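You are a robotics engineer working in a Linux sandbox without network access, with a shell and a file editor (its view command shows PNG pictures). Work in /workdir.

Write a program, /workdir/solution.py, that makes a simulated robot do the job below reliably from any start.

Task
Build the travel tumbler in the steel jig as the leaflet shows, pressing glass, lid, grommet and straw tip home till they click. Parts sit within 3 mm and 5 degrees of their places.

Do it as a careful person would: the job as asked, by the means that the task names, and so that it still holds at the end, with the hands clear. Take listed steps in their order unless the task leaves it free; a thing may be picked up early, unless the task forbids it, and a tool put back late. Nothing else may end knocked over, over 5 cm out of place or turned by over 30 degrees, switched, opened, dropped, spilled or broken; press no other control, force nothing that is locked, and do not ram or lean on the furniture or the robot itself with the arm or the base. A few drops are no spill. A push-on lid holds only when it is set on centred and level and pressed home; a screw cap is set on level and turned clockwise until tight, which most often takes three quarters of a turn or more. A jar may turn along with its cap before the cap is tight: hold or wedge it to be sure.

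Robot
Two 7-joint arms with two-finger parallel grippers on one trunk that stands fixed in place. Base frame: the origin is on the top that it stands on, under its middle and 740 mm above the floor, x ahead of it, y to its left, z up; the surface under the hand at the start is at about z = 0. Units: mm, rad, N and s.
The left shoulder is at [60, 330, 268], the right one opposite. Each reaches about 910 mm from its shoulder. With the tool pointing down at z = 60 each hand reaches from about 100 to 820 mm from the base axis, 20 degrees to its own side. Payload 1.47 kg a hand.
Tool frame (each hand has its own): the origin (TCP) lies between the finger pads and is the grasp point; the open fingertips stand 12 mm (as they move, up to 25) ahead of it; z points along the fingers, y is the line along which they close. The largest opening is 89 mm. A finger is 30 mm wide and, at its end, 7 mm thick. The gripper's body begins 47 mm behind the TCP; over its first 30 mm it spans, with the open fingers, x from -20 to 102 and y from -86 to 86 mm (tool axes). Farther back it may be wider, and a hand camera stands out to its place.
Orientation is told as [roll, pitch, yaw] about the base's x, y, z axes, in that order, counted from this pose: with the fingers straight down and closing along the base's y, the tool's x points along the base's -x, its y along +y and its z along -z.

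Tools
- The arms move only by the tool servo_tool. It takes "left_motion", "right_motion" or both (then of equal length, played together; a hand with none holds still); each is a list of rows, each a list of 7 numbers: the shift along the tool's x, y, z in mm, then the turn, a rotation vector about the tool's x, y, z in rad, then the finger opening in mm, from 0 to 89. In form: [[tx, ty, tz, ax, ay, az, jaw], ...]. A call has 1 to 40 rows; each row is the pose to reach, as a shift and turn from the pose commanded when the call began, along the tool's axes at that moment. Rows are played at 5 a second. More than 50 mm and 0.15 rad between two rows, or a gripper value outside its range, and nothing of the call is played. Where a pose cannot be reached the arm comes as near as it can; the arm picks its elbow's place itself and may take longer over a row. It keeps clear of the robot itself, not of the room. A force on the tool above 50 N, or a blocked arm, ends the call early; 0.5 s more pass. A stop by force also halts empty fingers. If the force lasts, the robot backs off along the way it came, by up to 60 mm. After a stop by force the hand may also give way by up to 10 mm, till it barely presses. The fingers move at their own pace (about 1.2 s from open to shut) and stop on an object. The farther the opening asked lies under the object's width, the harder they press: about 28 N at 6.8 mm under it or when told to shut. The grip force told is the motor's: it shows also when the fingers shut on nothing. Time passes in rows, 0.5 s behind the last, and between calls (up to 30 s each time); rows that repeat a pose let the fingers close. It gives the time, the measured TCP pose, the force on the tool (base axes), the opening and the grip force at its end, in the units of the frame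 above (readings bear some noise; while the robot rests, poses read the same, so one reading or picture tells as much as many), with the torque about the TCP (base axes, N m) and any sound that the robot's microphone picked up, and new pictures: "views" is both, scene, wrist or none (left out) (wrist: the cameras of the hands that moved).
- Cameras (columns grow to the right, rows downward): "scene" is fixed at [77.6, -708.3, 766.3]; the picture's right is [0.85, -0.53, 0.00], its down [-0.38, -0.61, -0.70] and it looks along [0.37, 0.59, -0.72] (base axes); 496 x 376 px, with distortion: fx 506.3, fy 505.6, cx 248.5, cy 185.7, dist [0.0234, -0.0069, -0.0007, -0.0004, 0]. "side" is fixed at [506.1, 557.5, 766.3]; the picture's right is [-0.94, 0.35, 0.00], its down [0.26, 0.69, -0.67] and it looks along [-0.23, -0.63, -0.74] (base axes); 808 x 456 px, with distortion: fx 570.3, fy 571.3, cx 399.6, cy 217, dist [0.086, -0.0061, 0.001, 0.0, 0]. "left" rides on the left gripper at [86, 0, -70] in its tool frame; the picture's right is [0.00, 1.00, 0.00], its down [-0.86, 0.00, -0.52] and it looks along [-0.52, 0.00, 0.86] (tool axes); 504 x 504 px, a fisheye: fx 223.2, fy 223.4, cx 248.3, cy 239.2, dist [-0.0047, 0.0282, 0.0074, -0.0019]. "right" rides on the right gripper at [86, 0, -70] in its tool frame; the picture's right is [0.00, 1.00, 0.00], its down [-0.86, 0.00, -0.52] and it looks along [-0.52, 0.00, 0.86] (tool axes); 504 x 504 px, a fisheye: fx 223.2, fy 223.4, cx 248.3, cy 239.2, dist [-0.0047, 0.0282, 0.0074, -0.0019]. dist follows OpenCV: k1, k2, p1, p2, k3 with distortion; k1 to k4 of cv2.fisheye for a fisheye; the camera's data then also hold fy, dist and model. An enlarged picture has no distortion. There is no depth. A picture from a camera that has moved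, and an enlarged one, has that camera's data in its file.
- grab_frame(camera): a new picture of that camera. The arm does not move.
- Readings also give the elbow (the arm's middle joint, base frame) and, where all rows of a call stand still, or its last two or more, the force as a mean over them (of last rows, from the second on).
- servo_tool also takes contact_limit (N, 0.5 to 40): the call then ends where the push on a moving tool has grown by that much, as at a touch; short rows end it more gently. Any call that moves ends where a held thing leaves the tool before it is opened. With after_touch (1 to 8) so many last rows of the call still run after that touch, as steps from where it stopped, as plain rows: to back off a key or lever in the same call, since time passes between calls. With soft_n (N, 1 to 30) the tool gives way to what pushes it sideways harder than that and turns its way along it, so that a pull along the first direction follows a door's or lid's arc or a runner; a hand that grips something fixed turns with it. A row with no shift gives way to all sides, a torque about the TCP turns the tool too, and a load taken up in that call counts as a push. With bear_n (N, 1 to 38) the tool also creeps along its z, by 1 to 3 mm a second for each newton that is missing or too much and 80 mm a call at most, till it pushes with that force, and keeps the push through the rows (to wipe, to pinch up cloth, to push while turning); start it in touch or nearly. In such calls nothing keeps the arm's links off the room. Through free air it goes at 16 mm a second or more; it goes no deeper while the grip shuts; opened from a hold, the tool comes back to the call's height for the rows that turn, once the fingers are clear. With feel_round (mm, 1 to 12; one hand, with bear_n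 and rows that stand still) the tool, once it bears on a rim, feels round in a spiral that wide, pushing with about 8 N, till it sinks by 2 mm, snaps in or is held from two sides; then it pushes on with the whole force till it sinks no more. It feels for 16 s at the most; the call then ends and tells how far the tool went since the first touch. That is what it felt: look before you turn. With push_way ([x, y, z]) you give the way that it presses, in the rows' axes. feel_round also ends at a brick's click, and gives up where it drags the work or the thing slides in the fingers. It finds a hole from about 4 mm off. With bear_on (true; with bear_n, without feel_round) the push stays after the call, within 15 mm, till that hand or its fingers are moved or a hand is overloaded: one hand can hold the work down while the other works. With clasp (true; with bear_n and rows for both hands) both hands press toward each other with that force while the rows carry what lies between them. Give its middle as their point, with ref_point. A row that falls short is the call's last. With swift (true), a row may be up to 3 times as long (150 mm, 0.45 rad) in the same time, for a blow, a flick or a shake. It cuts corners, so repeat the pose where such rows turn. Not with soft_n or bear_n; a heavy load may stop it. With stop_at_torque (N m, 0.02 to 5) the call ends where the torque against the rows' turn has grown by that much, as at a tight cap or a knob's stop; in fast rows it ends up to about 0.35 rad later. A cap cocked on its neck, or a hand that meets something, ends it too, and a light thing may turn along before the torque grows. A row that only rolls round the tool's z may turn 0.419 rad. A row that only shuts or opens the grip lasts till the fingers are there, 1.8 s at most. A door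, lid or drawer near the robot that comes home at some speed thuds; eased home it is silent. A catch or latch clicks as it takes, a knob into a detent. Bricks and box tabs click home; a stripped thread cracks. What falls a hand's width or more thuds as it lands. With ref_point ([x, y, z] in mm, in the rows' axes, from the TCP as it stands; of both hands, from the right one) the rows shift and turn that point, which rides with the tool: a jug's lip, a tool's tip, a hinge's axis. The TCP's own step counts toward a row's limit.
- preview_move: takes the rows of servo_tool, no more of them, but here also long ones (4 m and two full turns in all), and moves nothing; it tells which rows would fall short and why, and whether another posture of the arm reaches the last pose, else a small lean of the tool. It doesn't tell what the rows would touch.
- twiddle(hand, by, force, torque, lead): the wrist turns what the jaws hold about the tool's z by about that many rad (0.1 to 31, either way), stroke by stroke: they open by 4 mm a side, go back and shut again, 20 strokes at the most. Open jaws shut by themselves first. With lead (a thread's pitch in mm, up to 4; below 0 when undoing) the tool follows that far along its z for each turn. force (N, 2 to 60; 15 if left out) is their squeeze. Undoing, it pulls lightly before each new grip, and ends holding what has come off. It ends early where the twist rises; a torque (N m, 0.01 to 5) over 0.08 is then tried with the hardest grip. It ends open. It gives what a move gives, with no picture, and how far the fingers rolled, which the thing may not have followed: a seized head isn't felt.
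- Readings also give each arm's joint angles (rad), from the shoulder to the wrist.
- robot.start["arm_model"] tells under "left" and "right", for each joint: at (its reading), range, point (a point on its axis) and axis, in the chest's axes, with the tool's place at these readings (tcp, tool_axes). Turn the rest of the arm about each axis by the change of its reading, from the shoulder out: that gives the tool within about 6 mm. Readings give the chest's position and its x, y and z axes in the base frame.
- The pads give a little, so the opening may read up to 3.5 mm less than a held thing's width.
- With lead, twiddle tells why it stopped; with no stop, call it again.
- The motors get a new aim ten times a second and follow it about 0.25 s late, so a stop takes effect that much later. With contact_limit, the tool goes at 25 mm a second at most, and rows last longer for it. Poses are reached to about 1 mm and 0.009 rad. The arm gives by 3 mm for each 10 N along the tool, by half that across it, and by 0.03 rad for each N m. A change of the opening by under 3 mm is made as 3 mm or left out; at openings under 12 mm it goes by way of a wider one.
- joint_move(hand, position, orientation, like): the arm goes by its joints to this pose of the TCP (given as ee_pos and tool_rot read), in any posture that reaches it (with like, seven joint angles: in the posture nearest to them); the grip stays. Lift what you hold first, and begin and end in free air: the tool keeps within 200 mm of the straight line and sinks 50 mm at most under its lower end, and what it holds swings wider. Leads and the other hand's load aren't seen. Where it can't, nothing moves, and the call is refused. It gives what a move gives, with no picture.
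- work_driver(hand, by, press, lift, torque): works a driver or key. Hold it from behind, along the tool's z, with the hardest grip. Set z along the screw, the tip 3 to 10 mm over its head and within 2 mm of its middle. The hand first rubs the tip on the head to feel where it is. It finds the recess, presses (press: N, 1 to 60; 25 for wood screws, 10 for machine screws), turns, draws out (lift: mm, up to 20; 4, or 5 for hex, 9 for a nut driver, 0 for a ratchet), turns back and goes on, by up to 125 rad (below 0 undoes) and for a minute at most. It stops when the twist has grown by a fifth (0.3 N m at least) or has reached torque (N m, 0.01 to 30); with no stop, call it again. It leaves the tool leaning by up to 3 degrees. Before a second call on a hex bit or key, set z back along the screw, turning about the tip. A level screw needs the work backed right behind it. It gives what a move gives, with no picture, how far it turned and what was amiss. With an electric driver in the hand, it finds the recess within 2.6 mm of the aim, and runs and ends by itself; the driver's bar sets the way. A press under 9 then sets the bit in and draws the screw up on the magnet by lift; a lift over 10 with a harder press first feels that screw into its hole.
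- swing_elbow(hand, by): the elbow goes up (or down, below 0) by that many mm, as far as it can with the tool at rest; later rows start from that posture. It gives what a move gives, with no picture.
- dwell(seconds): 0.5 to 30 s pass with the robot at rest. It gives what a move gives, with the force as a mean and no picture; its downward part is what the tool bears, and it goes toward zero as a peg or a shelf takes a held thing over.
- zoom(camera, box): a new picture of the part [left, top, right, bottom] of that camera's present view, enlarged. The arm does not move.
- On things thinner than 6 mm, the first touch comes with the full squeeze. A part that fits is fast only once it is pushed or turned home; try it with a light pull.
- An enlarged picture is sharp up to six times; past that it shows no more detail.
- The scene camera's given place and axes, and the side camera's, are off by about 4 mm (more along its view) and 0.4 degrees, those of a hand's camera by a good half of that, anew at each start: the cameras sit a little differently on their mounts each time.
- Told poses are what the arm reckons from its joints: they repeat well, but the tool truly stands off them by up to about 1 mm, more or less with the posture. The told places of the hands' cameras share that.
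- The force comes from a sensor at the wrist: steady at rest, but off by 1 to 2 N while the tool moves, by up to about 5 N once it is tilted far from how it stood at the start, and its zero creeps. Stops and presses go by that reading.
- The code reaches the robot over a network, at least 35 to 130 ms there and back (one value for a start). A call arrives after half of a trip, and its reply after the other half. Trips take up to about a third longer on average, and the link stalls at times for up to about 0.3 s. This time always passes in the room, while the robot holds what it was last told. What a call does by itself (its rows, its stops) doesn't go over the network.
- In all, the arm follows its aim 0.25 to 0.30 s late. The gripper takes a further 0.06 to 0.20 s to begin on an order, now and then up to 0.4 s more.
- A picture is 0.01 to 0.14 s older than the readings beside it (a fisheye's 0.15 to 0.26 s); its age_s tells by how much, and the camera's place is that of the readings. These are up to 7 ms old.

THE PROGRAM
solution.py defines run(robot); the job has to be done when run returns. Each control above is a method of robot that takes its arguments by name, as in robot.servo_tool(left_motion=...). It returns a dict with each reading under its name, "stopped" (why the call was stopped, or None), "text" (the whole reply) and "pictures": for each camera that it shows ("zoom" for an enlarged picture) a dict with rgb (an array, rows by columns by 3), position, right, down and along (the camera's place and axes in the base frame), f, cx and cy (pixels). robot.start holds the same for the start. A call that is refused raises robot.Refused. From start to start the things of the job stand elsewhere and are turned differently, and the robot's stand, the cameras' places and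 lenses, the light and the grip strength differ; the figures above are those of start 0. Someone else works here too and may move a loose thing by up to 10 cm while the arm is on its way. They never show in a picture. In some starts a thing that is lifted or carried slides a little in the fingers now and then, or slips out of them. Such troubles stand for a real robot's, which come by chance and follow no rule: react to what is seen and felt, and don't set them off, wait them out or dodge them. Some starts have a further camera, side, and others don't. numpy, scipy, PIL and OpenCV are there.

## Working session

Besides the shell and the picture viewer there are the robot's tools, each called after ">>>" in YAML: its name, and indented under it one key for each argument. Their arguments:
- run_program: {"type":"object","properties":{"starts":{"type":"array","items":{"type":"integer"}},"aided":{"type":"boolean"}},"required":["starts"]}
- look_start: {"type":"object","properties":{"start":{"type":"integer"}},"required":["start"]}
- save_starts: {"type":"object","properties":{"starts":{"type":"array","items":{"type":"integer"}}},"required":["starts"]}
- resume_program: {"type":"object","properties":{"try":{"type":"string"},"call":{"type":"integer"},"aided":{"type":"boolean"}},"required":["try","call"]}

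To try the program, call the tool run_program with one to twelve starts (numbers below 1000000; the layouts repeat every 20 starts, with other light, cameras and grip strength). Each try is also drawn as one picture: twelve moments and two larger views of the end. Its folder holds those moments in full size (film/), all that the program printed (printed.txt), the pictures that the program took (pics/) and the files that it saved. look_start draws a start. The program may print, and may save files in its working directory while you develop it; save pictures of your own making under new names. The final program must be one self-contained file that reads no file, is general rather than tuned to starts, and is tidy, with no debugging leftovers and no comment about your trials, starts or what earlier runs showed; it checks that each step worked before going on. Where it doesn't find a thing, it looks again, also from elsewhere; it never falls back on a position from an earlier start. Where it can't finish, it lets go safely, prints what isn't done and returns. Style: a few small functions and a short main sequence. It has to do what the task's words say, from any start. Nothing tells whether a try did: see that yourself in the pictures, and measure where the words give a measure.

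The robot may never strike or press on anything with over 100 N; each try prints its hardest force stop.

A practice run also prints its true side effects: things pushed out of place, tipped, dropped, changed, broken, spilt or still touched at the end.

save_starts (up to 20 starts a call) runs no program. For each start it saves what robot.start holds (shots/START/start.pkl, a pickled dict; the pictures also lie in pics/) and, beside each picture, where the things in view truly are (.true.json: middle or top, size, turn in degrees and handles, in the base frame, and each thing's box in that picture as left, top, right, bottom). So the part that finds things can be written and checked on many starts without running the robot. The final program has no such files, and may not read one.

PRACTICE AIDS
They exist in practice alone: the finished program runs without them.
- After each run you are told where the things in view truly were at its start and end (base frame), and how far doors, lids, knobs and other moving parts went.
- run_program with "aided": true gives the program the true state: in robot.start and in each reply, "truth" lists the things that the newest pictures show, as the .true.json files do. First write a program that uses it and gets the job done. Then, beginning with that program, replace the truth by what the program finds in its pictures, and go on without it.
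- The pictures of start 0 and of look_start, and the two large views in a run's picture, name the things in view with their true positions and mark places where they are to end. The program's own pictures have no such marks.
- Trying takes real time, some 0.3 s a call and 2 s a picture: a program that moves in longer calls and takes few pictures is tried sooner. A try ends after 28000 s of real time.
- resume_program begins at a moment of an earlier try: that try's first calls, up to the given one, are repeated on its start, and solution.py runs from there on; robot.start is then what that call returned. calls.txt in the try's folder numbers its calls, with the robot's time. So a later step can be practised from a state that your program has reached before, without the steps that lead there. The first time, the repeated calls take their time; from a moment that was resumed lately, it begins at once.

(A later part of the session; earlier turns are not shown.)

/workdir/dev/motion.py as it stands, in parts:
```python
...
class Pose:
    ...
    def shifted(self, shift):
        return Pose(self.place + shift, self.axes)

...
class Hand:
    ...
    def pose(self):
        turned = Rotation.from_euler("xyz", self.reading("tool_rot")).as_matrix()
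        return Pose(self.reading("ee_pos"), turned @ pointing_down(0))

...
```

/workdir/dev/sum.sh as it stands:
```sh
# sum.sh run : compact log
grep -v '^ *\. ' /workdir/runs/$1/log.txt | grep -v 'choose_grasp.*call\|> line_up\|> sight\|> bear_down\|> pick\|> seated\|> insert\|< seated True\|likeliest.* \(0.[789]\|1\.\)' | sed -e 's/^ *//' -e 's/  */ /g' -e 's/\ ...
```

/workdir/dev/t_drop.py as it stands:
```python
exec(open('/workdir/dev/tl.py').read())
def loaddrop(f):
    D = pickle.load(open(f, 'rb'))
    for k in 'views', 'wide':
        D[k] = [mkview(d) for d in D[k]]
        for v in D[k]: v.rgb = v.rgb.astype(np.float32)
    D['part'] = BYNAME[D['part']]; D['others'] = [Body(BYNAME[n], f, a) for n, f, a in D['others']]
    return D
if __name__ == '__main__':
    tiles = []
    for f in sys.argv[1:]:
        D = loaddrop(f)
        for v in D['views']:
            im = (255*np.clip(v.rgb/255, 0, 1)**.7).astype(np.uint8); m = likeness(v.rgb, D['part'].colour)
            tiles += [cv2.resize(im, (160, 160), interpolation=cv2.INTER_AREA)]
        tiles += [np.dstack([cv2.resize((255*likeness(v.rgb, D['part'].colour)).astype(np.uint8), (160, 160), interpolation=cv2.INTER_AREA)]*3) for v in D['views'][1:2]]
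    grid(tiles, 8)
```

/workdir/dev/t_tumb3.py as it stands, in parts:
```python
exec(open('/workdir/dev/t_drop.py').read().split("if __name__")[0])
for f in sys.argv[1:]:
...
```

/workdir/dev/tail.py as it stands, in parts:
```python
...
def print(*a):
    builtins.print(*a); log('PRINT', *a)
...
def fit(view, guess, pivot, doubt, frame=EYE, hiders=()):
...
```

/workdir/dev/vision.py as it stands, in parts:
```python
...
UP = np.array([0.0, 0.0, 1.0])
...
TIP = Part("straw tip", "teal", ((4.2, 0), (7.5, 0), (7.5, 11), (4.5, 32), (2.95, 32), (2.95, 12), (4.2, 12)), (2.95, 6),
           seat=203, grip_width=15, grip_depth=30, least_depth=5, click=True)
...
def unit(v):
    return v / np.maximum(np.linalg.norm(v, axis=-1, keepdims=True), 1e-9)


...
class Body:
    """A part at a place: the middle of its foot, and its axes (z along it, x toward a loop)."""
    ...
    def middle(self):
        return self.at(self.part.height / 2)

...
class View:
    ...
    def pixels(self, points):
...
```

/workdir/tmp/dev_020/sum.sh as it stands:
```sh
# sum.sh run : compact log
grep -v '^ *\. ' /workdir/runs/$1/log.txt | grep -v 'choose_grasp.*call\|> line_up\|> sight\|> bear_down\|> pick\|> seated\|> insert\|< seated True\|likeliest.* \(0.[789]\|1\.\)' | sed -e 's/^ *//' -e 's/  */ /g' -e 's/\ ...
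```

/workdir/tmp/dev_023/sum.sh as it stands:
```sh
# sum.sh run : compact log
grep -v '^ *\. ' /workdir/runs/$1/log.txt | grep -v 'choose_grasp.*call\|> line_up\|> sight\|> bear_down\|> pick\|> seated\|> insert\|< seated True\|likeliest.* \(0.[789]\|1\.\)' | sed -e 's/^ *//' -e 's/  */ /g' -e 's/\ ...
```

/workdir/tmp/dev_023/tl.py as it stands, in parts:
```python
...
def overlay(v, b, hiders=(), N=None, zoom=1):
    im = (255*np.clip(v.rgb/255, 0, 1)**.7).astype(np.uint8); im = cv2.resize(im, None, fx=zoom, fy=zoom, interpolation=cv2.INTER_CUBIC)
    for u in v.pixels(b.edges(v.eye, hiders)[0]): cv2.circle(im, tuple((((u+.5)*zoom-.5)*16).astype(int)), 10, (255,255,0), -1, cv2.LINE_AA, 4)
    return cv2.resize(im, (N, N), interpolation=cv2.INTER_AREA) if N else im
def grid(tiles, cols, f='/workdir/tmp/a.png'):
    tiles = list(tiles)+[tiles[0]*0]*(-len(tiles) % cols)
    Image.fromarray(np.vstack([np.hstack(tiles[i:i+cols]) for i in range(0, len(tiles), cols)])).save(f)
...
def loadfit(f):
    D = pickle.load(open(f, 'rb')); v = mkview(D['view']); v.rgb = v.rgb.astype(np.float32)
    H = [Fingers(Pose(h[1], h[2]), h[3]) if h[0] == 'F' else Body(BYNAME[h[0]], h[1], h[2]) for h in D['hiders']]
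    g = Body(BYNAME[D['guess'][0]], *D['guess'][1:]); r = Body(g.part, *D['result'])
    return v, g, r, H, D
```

>>> run_program:
  starts: [61,62,63,64,65,66,67,68]
  aided: true

```text
start 61: the program ran to its end; ended at 921 s after 502 calls; force stops 0; side effects: none; picture: runs/030_start61/film.png
truly, at the start (base frame, mm): steel jig middle [200.0, 73.0, 11.0], turned 96.0 degrees; silicone boot middle [232.0, 242.0, 19.0], turned 91.0 degrees; cork band middle [342.0, 244.0, 26.0], turned 91.0 degrees; carry ring middle [230.0, 335.0, 11.0], turned 151.0 degrees; long steel straw middle [349.0, -251.0, 103.0], turned 91.0 degrees; slim tumbler glass middle [340.0, 338.0, 70.0], turned 91.0 degrees; tumbler lid middle [348.0, -159.0, 19.0], turned 91.0 degrees; straw grommet middle [238.0, -160.0, 15.0], turned 91.0 degrees; straw tip middle [239.0, -252.0, 21.0], turned 91.0 degrees; red lid tray middle [294.0, -207.0, 15.0], turned -89.0 degrees; tumbler leaflet middle [563.0, 52.0, 133.0], turned -91.0 degrees; tea towel middle [440.0, -499.0, 23.0], its own corners [[573.0, -412.0, 22.0], [556.0, -496.0, 1.0], [343.0, -536.0, 1.0], [464.0, -472.0, 45.0]], 24% lying open; red body tray middle [286.0, 290.0, 7.0], turned -89.0 degrees
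truly, at the end (base frame, mm): steel jig middle [200.0, 73.0, 11.0], turned 96.0 degrees; silicone boot middle [200.0, 74.0, 26.0], turned 125.0 degrees; cork band middle [200.0, 73.0, 95.0], turned 90.0 degrees; carry ring middle [201.0, 61.0, 122.0], turned -89.0 degrees; long steel straw middle [200.0, 75.0, 118.0], turned 105.0 degrees; slim tumbler glass middle [200.0, 74.0, 81.0], turned 90.0 degrees; tumbler lid middle [200.0, 74.0, 151.0], turned 90.0 degrees; straw grommet middle [200.0, 74.0, 164.0], turned 89.0 degrees; straw tip middle [201.0, 71.0, 219.0], turned -50.0 degrees; tea towel middle [440.0, -499.0, 23.0], its own corners [[573.0, -412.0, 22.0], [556.0, -496.0, 1.0], [343.0, -536.0, 1.0], [464.0, -472.0, 45.0]], 24% lying open; red body tray middle [286.0, 290.0, 7.0], turned -89.0 degrees; red lid tray middle [294.0, -207.0, 15.0], turned -89.0 degrees
Trying again: the carry ring slipped out of the fingers
solution.py:432: RuntimeWarning: overflow encountered in multiply
  return (out - deep) * np.float32(np.linalg.norm(place - view.eye) / view.focal[0])
Trying again: the carry ring does not sit in its place
Trying again: the fingers met something beside the carry ring
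Trying again: the left arm did not get where it was sent
Trying again: the straw tip slipped out of the fingers
Trying again: the straw tip is not where it was
The tumbler is built.

start 62: the program ran to its end; ended at 762 s after 418 calls; force stops 0; side effects: none; picture: runs/030_start62/film.png
truly, at the start (base frame, mm): steel jig middle [278.0, 48.0, 11.0], turned -41.0 degrees; silicone boot middle [286.0, 234.0, 19.0], turned 100.0 degrees; cork band middle [394.0, 252.0, 26.0], turned 100.0 degrees; carry ring middle [270.0, 325.0, 11.0], turned 160.0 degrees; long steel straw middle [391.0, -249.0, 103.0], turned 88.0 degrees; slim tumbler glass middle [379.0, 345.0, 70.0], turned 100.0 degrees; tumbler lid middle [393.0, -157.0, 19.0], turned 88.0 degrees; straw grommet middle [283.0, -154.0, 15.0], turned 88.0 degrees; straw tip middle [281.0, -246.0, 21.0], turned 88.0 degrees; tumbler leaflet middle [591.0, 15.0, 133.0], turned -85.0 degrees; red lid tray middle [337.0, -202.0, 15.0], turned -92.0 degrees; red body tray middle [332.0, 289.0, 7.0], turned -80.0 degrees; tea towel middle [490.0, -499.0, 23.0], its own corners [[623.0, -412.0, 22.0], [606.0, -496.0, 1.0], [393.0, -536.0, 1.0], [514.0, -472.0, 45.0]], 24% lying open
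truly, at the end (base frame, mm): steel jig middle [278.0, 49.0, 11.0], turned -41.0 degrees; silicone boot middle [278.0, 49.0, 26.0], turned 102.0 degrees; cork band middle [278.0, 49.0, 95.0], turned 102.0 degrees; carry ring middle [278.0, 38.0, 122.0], turned -89.0 degrees; long steel straw middle [278.0, 49.0, 118.0], turned 88.0 degrees; slim tumbler glass middle [278.0, 49.0, 81.0], turned 101.0 degrees; tumbler lid middle [278.0, 49.0, 151.0], turned 82.0 degrees; straw grommet middle [278.0, 49.0, 164.0], turned 90.0 degrees; straw tip middle [278.0, 49.0, 219.0], turned 87.0 degrees; tea towel middle [490.0, -499.0, 23.0], its own corners [[623.0, -412.0, 22.0], [606.0, -496.0, 1.0], [393.0, -536.0, 1.0], [514.0, -472.0, 45.0]], 24% lying open; red body tray middle [332.0, 289.0, 7.0], turned -80.0 degrees; red lid tray middle [337.0, -202.0, 15.0], turned -92.0 degrees
Trying again: the carry ring slipped out of the fingers
Trying again: the lid is not where it was
Trying again: the lid slipped out of the fingers
Trying again: the straw tip slipped out of the fingers
The tumbler is built.

start 63: the program ran to its end; ended at 827 s after 466 calls; force stops 0; side effects: none; picture: runs/030_start63/film.png
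truly, at the start (base frame, mm): steel jig middle [226.0, 146.0, 11.0], turned 136.0 degrees; silicone boot middle [232.0, 347.0, 19.0], turned 93.0 degrees; cork band middle [342.0, 352.0, 26.0], turned 93.0 degrees; carry ring middle [228.0, 439.0, 11.0], turned 153.0 degrees; long steel straw middle [357.0, -187.0, 103.0], turned 91.0 degrees; slim tumbler glass middle [338.0, 446.0, 70.0], turned 93.0 degrees; tumbler lid middle [356.0, -95.0, 19.0], turned 91.0 degrees; straw grommet middle [246.0, -96.0, 15.0], turned 91.0 degrees; straw tip middle [247.0, -188.0, 21.0], turned 91.0 degrees; tumbler leaflet middle [548.0, 171.0, 133.0], turned -95.0 degrees; red lid tray middle [301.0, -143.0, 15.0], turned -89.0 degrees; red body tray middle [285.0, 396.0, 7.0], turned -87.0 degrees; tea towel middle [440.0, -399.0, 23.0], its own corners [[573.0, -312.0, 22.0], [556.0, -396.0, 1.0], [343.0, -436.0, 1.0], [463.0, -372.0, 45.0]], 24% lying open
truly, at the end (base frame, mm): steel jig middle [226.0, 146.0, 11.0], turned 136.0 degrees; silicone boot middle [225.0, 147.0, 26.0], turned 135.0 degrees; cork band middle [226.0, 147.0, 95.0], turned 91.0 degrees; carry ring middle [225.0, 136.0, 122.0], turned -87.0 degrees; long steel straw middle [225.0, 147.0, 118.0], turned 91.0 degrees; slim tumbler glass middle [225.0, 147.0, 81.0], turned 93.0 degrees; tumbler lid middle [225.0, 147.0, 151.0], turned 91.0 degrees; straw grommet middle [225.0, 147.0, 164.0], turned 90.0 degrees; straw tip middle [271.0, 91.0, 7.0], turned 53.0 degrees; tea towel middle [440.0, -399.0, 23.0], its own corners [[573.0, -312.0, 22.0], [556.0, -396.0, 1.0], [343.0, -436.0, 1.0], [463.0, -372.0, 45.0]], 24% lying open; red body tray middle [285.0, 396.0, 7.0], turned -87.0 degrees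; tumbler leaflet middle [548.0, 171.0, 133.0], turned -95.0 degrees
Trying again: the boot slipped out of the fingers
Trying again: the carry ring slipped out of the fingers
Trying again: the straw tip slipped out of the fingers
Trying again: the straw tip is not where it was
Trying again: the straw tip lies so that it cannot be taken
Trying again: the straw tip lies so that it cannot be taken
Trying again: the straw tip lies so that it cannot be taken
Trying again: the straw tip lies so that it cannot be taken
Trying again: the straw tip lies so that it cannot be taken
Trying again: the straw tip lies so that it cannot be taken
Stopped: the straw tip could not be put in its place. Not done: straw tip.

start 64: the program ran to its end; ended at 1230 s after 869 calls; force stops 0; side effects: none; picture: runs/030_start64/film.png
truly, at the start (base frame, mm): steel jig middle [286.0, -123.0, 11.0], turned -170.0 degrees; silicone boot middle [288.0, 133.0, 19.0], turned 84.0 degrees; cork band middle [397.0, 122.0, 26.0], turned 84.0 degrees; carry ring middle [297.0, 225.0, 11.0], turned 144.0 degrees; long steel straw middle [406.0, -378.0, 103.0], turned 91.0 degrees; slim tumbler glass middle [407.0, 215.0, 70.0], turned 84.0 degrees; tumbler lid middle [405.0, -286.0, 19.0], turned 91.0 degrees; straw grommet middle [295.0, -288.0, 15.0], turned 91.0 degrees; straw tip middle [296.0, -380.0, 21.0], turned 91.0 degrees; tumbler leaflet middle [605.0, -32.0, 133.0], turned -88.0 degrees; tea towel middle [490.0, -599.0, 23.0], its own corners [[623.0, -512.0, 22.0], [606.0, -596.0, 1.0], [393.0, -636.0, 1.0], [513.0, -572.0, 45.0]], 24% lying open; red lid tray middle [351.0, -334.0, 15.0], turned -89.0 degrees; red body tray middle [347.0, 174.0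, 7.0], turned -96.0 degrees
truly, at the end (base frame, mm): steel jig middle [286.0, -123.0, 11.0], turned -170.0 degrees; silicone boot middle [287.0, -123.0, 26.0], turned 83.0 degrees; cork band middle [287.0, -123.0, 95.0], turned 83.0 degrees; carry ring middle [286.0, -134.0, 122.0], turned -92.0 degrees; long steel straw middle [288.0, -122.0, 118.0], turned 92.0 degrees; slim tumbler glass middle [287.0, -123.0, 81.0], turned 84.0 degrees; tumbler lid middle [287.0, -123.0, 151.0], turned 95.0 degrees; straw grommet middle [287.0, -123.0, 164.0], turned 125.0 degrees; straw tip middle [296.0, -115.0, 225.0], turned 104.0 degrees; red lid tray middle [351.0, -334.0, 15.0], turned -89.0 degrees; tea towel middle [490.0, -599.0, 23.0], its own corners [[623.0, -512.0, 22.0], [606.0, -596.0, 1.0], [393.0, -636.0, 1.0], [513.0, -572.0, 45.0]], 24% lying open; red body tray middle [347.0, 174.0, 7.0], turned -96.0 degrees
Trying again: the boot is not where it was
Trying again: the carry ring slipped out of the fingers
Trying again: the carry ring is not where it was
Trying again: the grommet slipped out of the fingers
Trying again: the straw tip slipped out of the fingers
Trying again: the straw tip does not sit in its place
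Trying again: the straw tip does not sit in its place
Trying again: the straw tip does not sit in its place
Trying again: the straw tip does not sit in its place
Trying again: the straw tip does not sit in its place
Trying again: the straw tip does not sit in its place
Trying again: the straw tip does not sit in its place
Stopped: the straw tip could not be put in its place. Not done: straw tip.

start 65: the program ran to its end; ended at 1035 s after 604 calls; force stops 0; side effects: none; picture: runs/030_start65/film.png
truly, at the start (base frame, mm): steel jig middle [362.0, 47.0, 11.0], turned -152.0 degrees; silicone boot middle [290.0, 215.0, 19.0], turned 85.0 degrees; cork band middle [400.0, 206.0, 26.0], turned 85.0 degrees; carry ring middle [298.0, 307.0, 11.0], turned 145.0 degrees; long steel straw middle [391.0, -257.0, 103.0], turned 87.0 degrees; slim tumbler glass middle [407.0, 300.0, 70.0], turned 85.0 degrees; tumbler lid middle [395.0, -165.0, 19.0], turned 87.0 degrees; straw grommet middle [285.0, -160.0, 15.0], turned 87.0 degrees; straw tip middle [281.0, -252.0, 21.0], turned 87.0 degrees; tumbler leaflet middle [592.0, 63.0, 133.0], turned -90.0 degrees; red lid tray middle [338.0, -210.0, 15.0], turned -93.0 degrees; red body tray middle [349.0, 257.0, 7.0], turned -95.0 degrees; tea towel middle [490.0, -499.0, 23.0], its own corners [[623.0, -412.0, 22.0], [606.0, -496.0, 1.0], [393.0, -536.0, 1.0], [514.0, -472.0, 45.0]], 24% lying open
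truly, at the end (base frame, mm): steel jig middle [296.0, 31.0, 11.0], turned -152.0 degrees; silicone boot middle [296.0, 32.0, 26.0], turned 86.0 degrees; cork band middle [296.0, 32.0, 95.0], turned 83.0 degrees; carry ring middle [296.0, 21.0, 122.0], turned -91.0 degrees; long steel straw middle [297.0, 32.0, 118.0], turned 85.0 degrees; slim tumbler glass middle [296.0, 32.0, 81.0], turned 86.0 degrees; tumbler lid middle [296.0, 32.0, 151.0], turned 88.0 degrees; straw grommet middle [296.0, 32.0, 164.0], turned 93.0 degrees; straw tip middle [343.0, -88.0, 7.0], turned 143.0 degrees; tea towel middle [490.0, -499.0, 23.0], its own corners [[623.0, -412.0, 22.0], [606.0, -496.0, 1.0], [393.0, -536.0, 1.0], [514.0, -472.0, 45.0]], 24% lying open; red body tray middle [349.0, 257.0, 7.0], turned -95.0 degrees; red lid tray middle [338.0, -210.0, 15.0], turned -93.0 degrees
Trying again: the cork band slipped out of the fingers
Trying again: the carry ring slipped out of the fingers
Trying again: the carry ring is not where it was
Trying again: the straw tip slipped out of the fingers
Trying again: the straw tip is not where it was
Trying again: the fingers met something beside the straw tip
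Trying again: the fingers met something beside the straw tip
Trying again: the fingers met something beside the straw tip
Trying again: the fingers met something beside the straw tip
Trying again: the fingers met something beside the straw tip
Trying again: the fingers met something beside the straw tip
Stopped: the straw tip could not be put in its place. Not done: straw tip.

start 66: the program ran to its end; ended at 473 s after 278 calls; force stops 0; side effects: none; picture: runs/030_start66/film.png
truly, at the start (base frame, mm): steel jig middle [293.0, 4.0, 11.0], turned -14.0 degrees; silicone boot middle [278.0, 231.0, 19.0], turned 91.0 degrees; cork band middle [388.0, 233.0, 26.0], turned 91.0 degrees; carry ring middle [277.0, 324.0, 11.0], turned 151.0 degrees; long steel straw middle [398.0, -266.0, 103.0], turned 94.0 degrees; slim tumbler glass middle [387.0, 327.0, 70.0], turned 91.0 degrees; tumbler lid middle [392.0, -174.0, 19.0], turned 94.0 degrees; straw grommet middle [282.0, -181.0, 15.0], turned 94.0 degrees; straw tip middle [288.0, -273.0, 21.0], turned 94.0 degrees; red lid tray middle [340.0, -224.0, 15.0], turned -86.0 degrees; tumbler leaflet middle [587.0, -4.0, 133.0], turned -92.0 degrees; red body tray middle [332.0, 279.0, 7.0], turned -89.0 degrees
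truly, at the end (base frame, mm): steel jig middle [293.0, 4.0, 11.0], turned -14.0 degrees; silicone boot middle [293.0, 3.0, 26.0], turned 95.0 degrees; cork band middle [294.0, 3.0, 95.0], turned 101.0 degrees; carry ring middle [305.0, 276.0, 29.0], turned 53.0 degrees; long steel straw middle [398.0, -266.0, 103.0], turned 94.0 degrees; slim tumbler glass middle [293.0, 3.0, 81.0], turned 96.0 degrees; tumbler lid middle [392.0, -174.0, 19.0], turned 94.0 degrees; straw grommet middle [282.0, -181.0, 15.0], turned 94.0 degrees; straw tip middle [288.0, -273.0, 21.0], turned 94.0 degrees; tea towel middle [490.0, -499.0, 23.0], its own corners [[623.0, -412.0, 22.0], [606.0, -496.0, 1.0], [393.0, -536.0, 1.0], [514.0, -472.0, 45.0]], 24% lying open; red body tray middle [332.0, 279.0, 7.0], turned -89.0 degrees; red lid tray middle [340.0, -224.0, 15.0], turned -86.0 degrees
Trying again: the carry ring slipped out of the fingers
Trying again: the carry ring does not sit in its place
Trying again: the carry ring lies so that it cannot be taken
Stopped: row 1 steps farther than a row can; nothing moved. Not done: carry ring, lid, grommet, straw, straw tip.

start 67: the program ran to its end; ended at 1503 s after 903 calls; force stops 0; side effects: pressed on green bench with the arm or base; picture: runs/030_start67/film.png
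truly, at the start (base frame, mm): steel jig middle [243.0, 47.0, 11.0], turned -21.0 degrees; silicone boot middle [232.0, 219.0, 19.0], turned 84.0 degrees; cork band middle [341.0, 207.0, 26.0], turned 84.0 degrees; carry ring middle [242.0, 311.0, 11.0], turned 144.0 degrees; long steel straw middle [347.0, -241.0, 103.0], turned 90.0 degrees; slim tumbler glass middle [351.0, 300.0, 70.0], turned 84.0 degrees; tumbler lid middle [348.0, -149.0, 19.0], turned 90.0 degrees; straw grommet middle [238.0, -148.0, 15.0], turned 90.0 degrees; straw tip middle [237.0, -240.0, 21.0], turned 90.0 degrees; tumbler leaflet middle [550.0, 54.0, 133.0], turned -89.0 degrees; red lid tray middle [293.0, -195.0, 15.0], turned -90.0 degrees; tea towel middle [440.0, -499.0, 23.0], its own corners [[573.0, -412.0, 22.0], [556.0, -496.0, 1.0], [343.0, -536.0, 1.0], [464.0, -472.0, 45.0]], 24% lying open; red body tray middle [291.0, 259.0, 7.0], turned -96.0 degrees
truly, at the end (base frame, mm): steel jig middle [243.0, 47.0, 11.0], turned -21.0 degrees; silicone boot middle [243.0, 47.0, 26.0], turned 141.0 degrees; cork band middle [243.0, 47.0, 95.0], turned 83.0 degrees; carry ring middle [243.0, 36.0, 122.0], turned -88.0 degrees; long steel straw middle [245.0, 50.0, 118.0], turned 85.0 degrees; slim tumbler glass middle [243.0, 47.0, 81.0], turned 80.0 degrees; tumbler lid middle [243.0, 47.0, 151.0], turned 89.0 degrees; straw grommet middle [243.0, 47.0, 164.0], turned 90.0 degrees; straw tip middle [261.0, -213.0, 12.0], turned 127.0 degrees; tea towel middle [440.0, -499.0, 23.0], its own corners [[573.0, -412.0, 22.0], [556.0, -496.0, 1.0], [343.0, -536.0, 1.0], [464.0, -472.0, 45.0]], 24% lying open; red body tray middle [291.0, 259.0, 7.0], turned -96.0 degrees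; red lid tray middle [290.0, -191.0, 15.0], turned -92.0 degrees
Trying again: the boot slipped out of the fingers
Trying again: the carry ring slipped out of the fingers
Trying again: the lid is not where it was
Trying again: the straw tip slipped out of the fingers
Trying again: the straw tip is not where it was
Trying again: the straw tip does not go in
Trying again: the right arm did not get where it was sent
Trying again: the right arm did not get where it was sent
Trying again: the straw tip does not go in
Trying again: the straw tip does not go in
Trying again: the straw tip does not go in
Stopped: the straw tip could not be put in its place. Not done: straw tip.

start 68: the program ran to its end; ended at 1116 s after 745 calls; force stops 0; side effects: none; picture: runs/030_start68/film.png
truly, at the start (base frame, mm): steel jig middle [310.0, -114.0, 11.0], turned -161.0 degrees; silicone boot middle [272.0, 130.0, 19.0], turned 80.0 degrees; cork band middle [381.0, 111.0, 26.0], turned 80.0 degrees; carry ring middle [288.0, 221.0, 11.0], turned 140.0 degrees; long steel straw middle [404.0, -357.0, 103.0], turned 99.0 degrees; slim tumbler glass middle [397.0, 204.0, 70.0], turned 80.0 degrees; tumbler lid middle [390.0, -266.0, 19.0], turned 99.0 degrees; straw grommet middle [281.0, -283.0, 15.0], turned 99.0 degrees; straw tip middle [296.0, -374.0, 21.0], turned 99.0 degrees; tea towel middle [490.0, -599.0, 23.0], its own corners [[623.0, -512.0, 22.0], [606.0, -596.0, 1.0], [393.0, -636.0, 1.0], [514.0, -572.0, 45.0]], 24% lying open; red lid tray middle [343.0, -321.0, 15.0], turned -81.0 degrees; tumbler leaflet middle [612.0, -76.0, 133.0], turned -89.0 degrees; red body tray middle [334.0, 167.0, 7.0], turned -100.0 degrees
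truly, at the end (base frame, mm): steel jig middle [268.0, -151.0, 11.0], turned -161.0 degrees; silicone boot middle [268.0, -151.0, 26.0], turned 83.0 degrees; cork band middle [268.0, -151.0, 95.0], turned 81.0 degrees; carry ring middle [268.0, -162.0, 122.0], turned -91.0 degrees; long steel straw middle [268.0, -152.0, 118.0], turned 100.0 degrees; slim tumbler glass middle [268.0, -151.0, 81.0], turned 81.0 degrees; tumbler lid middle [268.0, -151.0, 151.0], turned 100.0 degrees; straw grommet middle [268.0, -151.0, 164.0], turned 140.0 degrees; straw tip middle [5.0, -121.0, 7.0], turned 86.0 degrees; tea towel middle [490.0, -599.0, 23.0], its own corners [[623.0, -512.0, 22.0], [606.0, -596.0, 1.0], [393.0, -636.0, 1.0], [514.0, -572.0, 45.0]], 24% lying open; red lid tray middle [343.0, -321.0, 15.0], turned -81.0 degrees
Trying again: the boot slipped out of the fingers
Trying again: the carry ring slipped out of the fingers
Trying again: the straw tip slipped out of the fingers
Trying again: the straw tip does not sit in its place
Trying again: the straw tip does not sit in its place
Trying again: the straw tip does not sit in its place
Trying again: the straw tip does not sit in its place
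Trying again: the straw tip does not sit in its place
Trying again: the straw tip does not sit in its place
Trying again: the straw tip does not sit in its place
Stopped: the straw tip could not be put in its place. Not done: straw tip.
```

```bash
cd /workdir && cat > dev/brief.sh <<'EOF'
# brief.sh run from-pattern [lines] : log without motions, repeated fits and searches
sh /workdir/dev/sum.sh $1 ${4:-175} | sed -n "/$2/,\$p" | grep -v '^> search\|^< search\|likeliest\|TILTED\|follow_jig\|^> lower\|^> recover\|^! ' | awk '/^> examine/{e=1} /^< examine|^> [^e]|^PRINT/{e=0} !(e && /^fit/)' | grep -v '^fit.* m0\.[0-3]' | sed -e 's/straw tip/tip/g' -e 's/carry ring/ring/g' | head -${3:-40}
EOF
sh dev/brief.sh 030_start61 'DROP straw tip' 30; echo; sh dev/brief.sh 030_start67 'DROP straw tip' 45
```

```text
DROP tip near [212. -25.8 284.]
PRINT Trying again: the tip slipped out of the fingers
> locate right tip False call 440
< choose_grasp (5.76,0,0)
PRINT Trying again: the tip is not where it was
> locate right tip True call 450
> examine right tip@[226.4 -59. 21.] t0 m0.00 call 455
< examine tip@[224.2 -71.4 6.2] t98 m0.84
< choose_grasp (1.81,1.70,0)
fit tip m0.76 mid [224.4 -71. 5.8] moved [0.3 0.4 -0.4] tilt [13.7 -55.2] ERR [-0.6 0. -1.2] T 97 -146.0 #467
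fit tip m0.75 mid [203.1 68.9 273.8] moved [0.8 0.5 -1.8] tilt [-0.2 -0.1] ERR [0.1 1.9 -2.2] T 0 -51.0 #476
fit tip m0.76 mid [203. 69.1 273.7] moved [0.7 0.6 4.1] tilt [-0.1 0.2] ERR [0. 2.1 -2.3] T 0 -51.0 #476
fit tip m0.43 mid [203.9 64.2 250.8] moved [1.6 -4.3 -0.8] tilt [-3.1 10.7] ERR [0.9 -2.8 -25.2] T 0 -51.0 #476
fit straw m0.82 mid [201.1 71.8 117.5] moved [0.5 -2.7 -0.1] tilt [-0.5 0.8] ERR [0.1 -3.2 -0.5] T 0 104.0 #476
< sight 2.07
< lower True
> settle right tip call 491
fit tip m0.88 mid [200. 71.7 217.6] moved [-0.3 -1.5 -1.4] tilt [-0.4 -1.2] ERR [-1. 0.7 -1.4] T 1 -50.0 #492
fit tip m0.88 mid [200. 71.7 217.6] moved [-0.3 -1.5 -0.5] tilt [-0.4 -1.2] ERR [-1. 0.7 -1.4] T 1 -50.0 #492
> aim_loop left call 493
fit ring m0.82 mid [200.3 71.9 122.4] moved [-0.4 -0.7 0.4] tilt [-0.2 -0.5] head -90 ERR [-0.5 -0.6 0.4] T 179 -89.0 #498
fit ring m0.85 mid [200.3 71.9 122.5] moved [0.3 -0.1 -0.3] tilt [-0.2 -0.5] head -90 ERR [-0.5 -0.6 0.5] T 179 -89.0 #498
PRINT The tumbler is built.
> withdraw call 499
END real 961 cpu 86 clicks 4

DROP tip near [237.3 -237.2 280.]
PRINT Trying again: the tip slipped out of the fingers
> locate right tip False call 369
< choose_grasp (4.71,0,0)
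PRINT Trying again: the tip is not where it was
> locate right tip True call 379
> examine right tip@[255.6 -226.9 21.] t0 m0.00 call 384
< examine tip@[259.1 -224.2 11.7] t98 m0.77
< choose_grasp (-2.41,1.70,0)
fit tip m0.84 mid [259.2 -224.6 11.3] moved [0.1 -0.5 -0.4] tilt [42.4 37.8] ERR [0.2 0.4 -0.7] T 97 136.0 #395
fit tip m0.74 mid [244.6 41.3 271.2] moved [0.1 0.8 -4.4] tilt [-0.7 1.3] ERR [-0.4 1.3 -1.8] T 2 158.0 #402
fit tip m0.78 mid [245.8 42.2 270.7] moved [1.2 1.7 1.] tilt [0.2 1.5] ERR [0.8 2.2 -2.3] T 2 158.0 #402
fit tip m0.72 mid [244.7 41.6 271.1] moved [0.1 1. 7.4] tilt [-0.7 1.5] ERR [-0.3 1.6 -1.9] T 2 158.0 #402
fit straw m0.91 mid [244.5 44.4 117.7] moved [1. -3.3 0.] tilt [-0.1 1.1] ERR [0.5 -2.6 -0.3] T 0 90.0 #402
< sight 5.42
fit tip m0.71 mid [244.9 39.2 276.1] moved [-0. -0.6 0.2] tilt [-0. 0.] ERR [0.9 1.2 -1.9] T 0 158.0 #405
fit tip m0.73 mid [244.9 39.2 276.] moved [-0. -0.7 6.2] tilt [-0.1 0.3] ERR [0.9 1.2 -2.] T 0 158.0 #405
fit straw m0.92 mid [243.8 43.5 117.7] moved [-0.7 -0.9 0.] tilt [-0.1 1.8] ERR [-0.2 -3.5 -0.3] T 0 90.0 #405
< sight 0.74
< lower False
fit tip m0.69 mid [244. 39.7 275.3] moved [0.2 -0.2 0.3] tilt [-0.4 -0.9] ERR [1. 1.7 -1.7] T 1 158.0 #413
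fit tip m0.71 mid [243.8 39.9 275.2] moved [0.1 -0.1 6.2] tilt [-0.1 -0.6] ERR [0.8 1.9 -1.8] T 1 158.0 #413
fit straw m0.91 mid [243.8 42.7 117.9] moved [-0. -0.8 0.2] tilt [-0.1 2.2] ERR [-0.2 -4.3 -0.1] T 0 90.0 #413
< sight 0.20
< lower False
fit tip m0.73 mid [244.3 38.4 274.4] moved [0.2 -1.1 -1.3] tilt [-0.7 -1.7] ERR [0.3 1.4 -1.6] T 1 160.0 #424
fit tip m0.74 mid [244.2 39.5 273.8] moved [0.1 -0. 4.1] tilt [-0.6 -1.5] ERR [0.2 2.5 -2.2] T 1 160.0 #424
fit straw m0.95 mid [243.9 43. 118.1] moved [0. 0.3 0.2] tilt [-0.2 2.1] ERR [-0.1 -4. 0.1] T 0 90.0 #424
< sight 2.09
< lower False
fit tip m0.75 mid [243.7 39.6 276.1] moved [-0.1 -0.8 0.5] tilt [-0.6 -0.1] ERR [0.7 1.6 -1.9] T 0 160.0 #434
fit tip m0.72 mid [243.7 40.1 275.8] moved [-0.2 -0.5 6.2] tilt [-0.4 -0.1] ERR [0.7 2.1 -2.2] T 0 160.0 #434
fit straw m0.93 mid [243.9 42. 118.2] moved [0.1 -1. 0.1] tilt [-0.1 2.5] ERR [-0.1 -5. 0.2] T 0 90.0 #434
< sight 0.85
< lower False
fit tip m0.69 mid [244.1 39.5 275.8] moved [0.1 -0.3 0.] tilt [-0.4 -0.5] ERR [1.1 1.5 -1.2] T 0 160.0 #444
fit tip m0.71 mid [244.1 39.7 275.7] moved [0. -0.1 5.9] tilt [-0.3 -0.4] ERR [1.1 1.7 -1.3] T 0 160.0 #444
fit straw m0.93 mid [243.8 41.4 118.4] moved [-0.1 -0.6 0.1] tilt [0. 2.7] ERR [-0.2 -5.6 0.4] T 0 90.0 #444
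< sight 0.21
< lower False
fit tip m0.74 mid [244.2 38.1 276.4] moved [0.4 -0.6 0.6] tilt [-0.8 -0.6] ERR [1.2 1.1 -0.6] T 0 160.0 #458
fit tip m0.71 mid [244.2 38.3 276.3] moved [0.4 -0.6 6.5] tilt [-0.8 -0.6] ERR [1.2 1.3 -0.7] T 0 160.0 #458
fit straw m0.93 mid [243.9 41.7 118.5] moved [0.1 0.3 0.1] tilt [-0. 2.6] ERR [-0.1 -5.3 0.5] T 0 90.0 #458
< sight 0.77
< lower False
```

```bash
cd /workdir && ls runs/030_start67/fit40[25]* runs/030_start67/fit395*; python - <<'EOF'
exec(open('/workdir/dev/tl.py').read())
tiles=[]
for f in ['runs/030_start67/fit405_tip.pkl','runs/030_start67/fit395_tip.pkl']:
    v,g,r,H,D = loadfit(f)
    if '405' in f:
        fr = D['frame']; g = g.shifted((276.1-g.middle[2])*UP); r = fit(v,g,D['pivot'],D['doubt'],fr,H)
    c = v.pixels(r.middle); h = int(26*v.focal[0]/np.linalg.norm(r.middle-v.eye))
    for b in (None, r):
        im = overlay(v, r, H, zoom=3) if b else cv2.resize((255*np.clip(v.rgb/255,0,1)**.7).astype(np.uint8),None,fx=3,fy=3,interpolation=cv2.INTER_CUBIC)
        im = np.pad(im,((600,600),(600,600),(0,0))); x,y=(c*3+600).astype(int)
        tiles.append(cv2.resize(im[y-3*h:y+3*h, x-3*h:x+3*h],(560,560),interpolation=cv2.INTER_AREA))
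grid(tiles,2)
EOF
```

```text
runs/030_start67/fit395_tip.jpg
runs/030_start67/fit395_tip.pkl
runs/030_start67/fit402_straw.jpg
runs/030_start67/fit402_straw.pkl
runs/030_start67/fit402_tip.jpg
runs/030_start67/fit402_tip.pkl
runs/030_start67/fit405_straw.jpg
runs/030_start67/fit405_straw.pkl
runs/030_start67/fit405_tip.jpg
runs/030_start67/fit405_tip.pkl
```

View /workdir/tmp/a.png

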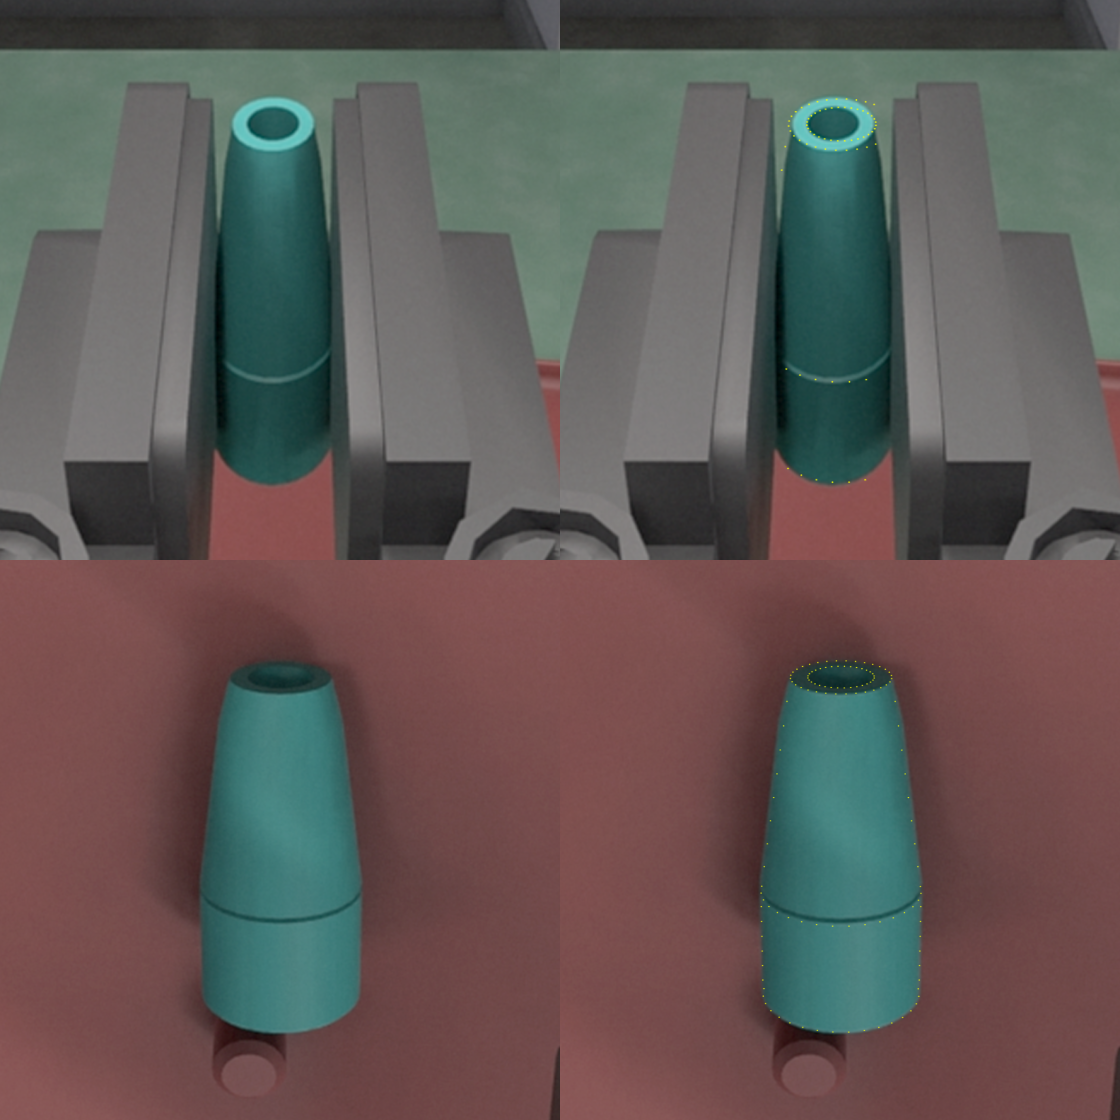

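```bash
cd /workdir && cat > dev/t_tipshape.py <<'EOF'
exec(open('/workdir/dev/t_drop.py').read().split("if __name__")[0])
from collections import defaultdict
cases = defaultdict(list)
for f in sorted(glob.glob('runs/02[58]_*/fit*_tip.pkl') + glob.glob('runs/030_*/fit*_tip.pkl')):
    v, g, r, H, D = loadfit(f); T = D['truth']
    if not T: continue
    c = np.array(T['centre'], float); fingers = [h for h in H if isinstance(h, Fingers)]
    if not fingers: continue
    held = fingers[0].gap < 18 and len(H) == 1
    kind = ('side' if abs(fingers[0].pose.axes[2, 2]) < .5 else 'hand') if held else 'lying' if T['tilt'] > 60 else 'tray' if c[2] < 30 else 'top' if abs(c[2]-219.5) < 1 else None
    if kind is None or kind == 'lying' and r.tilt < 1: continue
    axes = g.axes if kind != 'lying' else r.axes
    cases[kind].append((v, c, axes, H, D))
for k in cases: cases[k] = cases[k][::len(cases[k])//14+1]
print({k: len(v) for k, v in cases.items()})
inner = ((2.95, 32), (2.95, 12), (4.2, 12))
for outline in eval(sys.argv[1]):
    P = replace(TIP, outline=((4.2, 0),) + outline + inner); out = []
    for k, cs in cases.items():
        e = []
        for v, c, axes, H, D in cs:
            g = Body(P, c - 16*axes[:, 2], axes)
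            b = fit(v, g, g.middle, [3, 3, 3, .02, .02, .02], hiders=H); e.append(((b.middle-c) @ unit(c-v.eye), b.match))
        e = np.array(e); out.append('%s %+.1f±%.1f m%.2f' % (k, e[:, 0].mean(), e[:, 0].std(), e[:, 1].mean()))
    print(outline, '\n   ', ' | '.join(out))
EOF
python dev/t_tipshape.py "[((7.5,0),(7.5,11),(4.5,32)), ((7.5,0),(7.5,12),(4.5,32)), ((7.5,0),(7.5,11.8),(5.3,28.8),(4.5,32)), ((7.5,0),(7.5,12),(5.3,28.8),(4.4,32)),((7.4,0),(7.4,12),(5.3,28.8),(4.4,32))]"
```

```text
{'tray': 11, 'hand': 8, 'top': 14, 'lying': 13, 'side': 12}
((7.5, 0), (7.5, 11), (4.5, 32)) 
    tray -0.2±0.3 m0.94 | hand +0.5±0.3 m0.88 | top -0.4±0.6 m0.92 | lying +0.8±0.4 m0.79 | side +1.4±0.7 m0.83
((7.5, 0), (7.5, 12), (4.5, 32)) 
    tray -0.1±0.4 m0.95 | hand +0.4±0.3 m0.88 | top -0.2±0.5 m0.94 | lying +0.1±0.4 m0.88 | side +0.8±0.6 m0.81
((7.5, 0), (7.5, 11.8), (5.3, 28.8), (4.5, 32)) 
    tray +0.2±0.4 m0.89 | hand +0.5±0.3 m0.82 | top +0.1±0.5 m0.88 | lying +0.7±0.5 m0.83 | side +1.1±0.7 m0.75
((7.5, 0), (7.5, 12), (5.3, 28.8), (4.4, 32)) 
    tray -0.5±0.4 m0.89 | hand -0.2±0.3 m0.82 | top -0.7±0.5 m0.88 | lying -0.0±0.5 m0.84 | side +0.5±0.7 m0.75
((7.4, 0), (7.4, 12), (5.3, 28.8), (4.4, 32)) 
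    tray -1.4±0.3 m0.89 | hand -0.4±0.3 m0.82 | top -1.5±0.5 m0.88 | lying -0.6±0.5 m0.83 | side +0.2±0.7 m0.73
```

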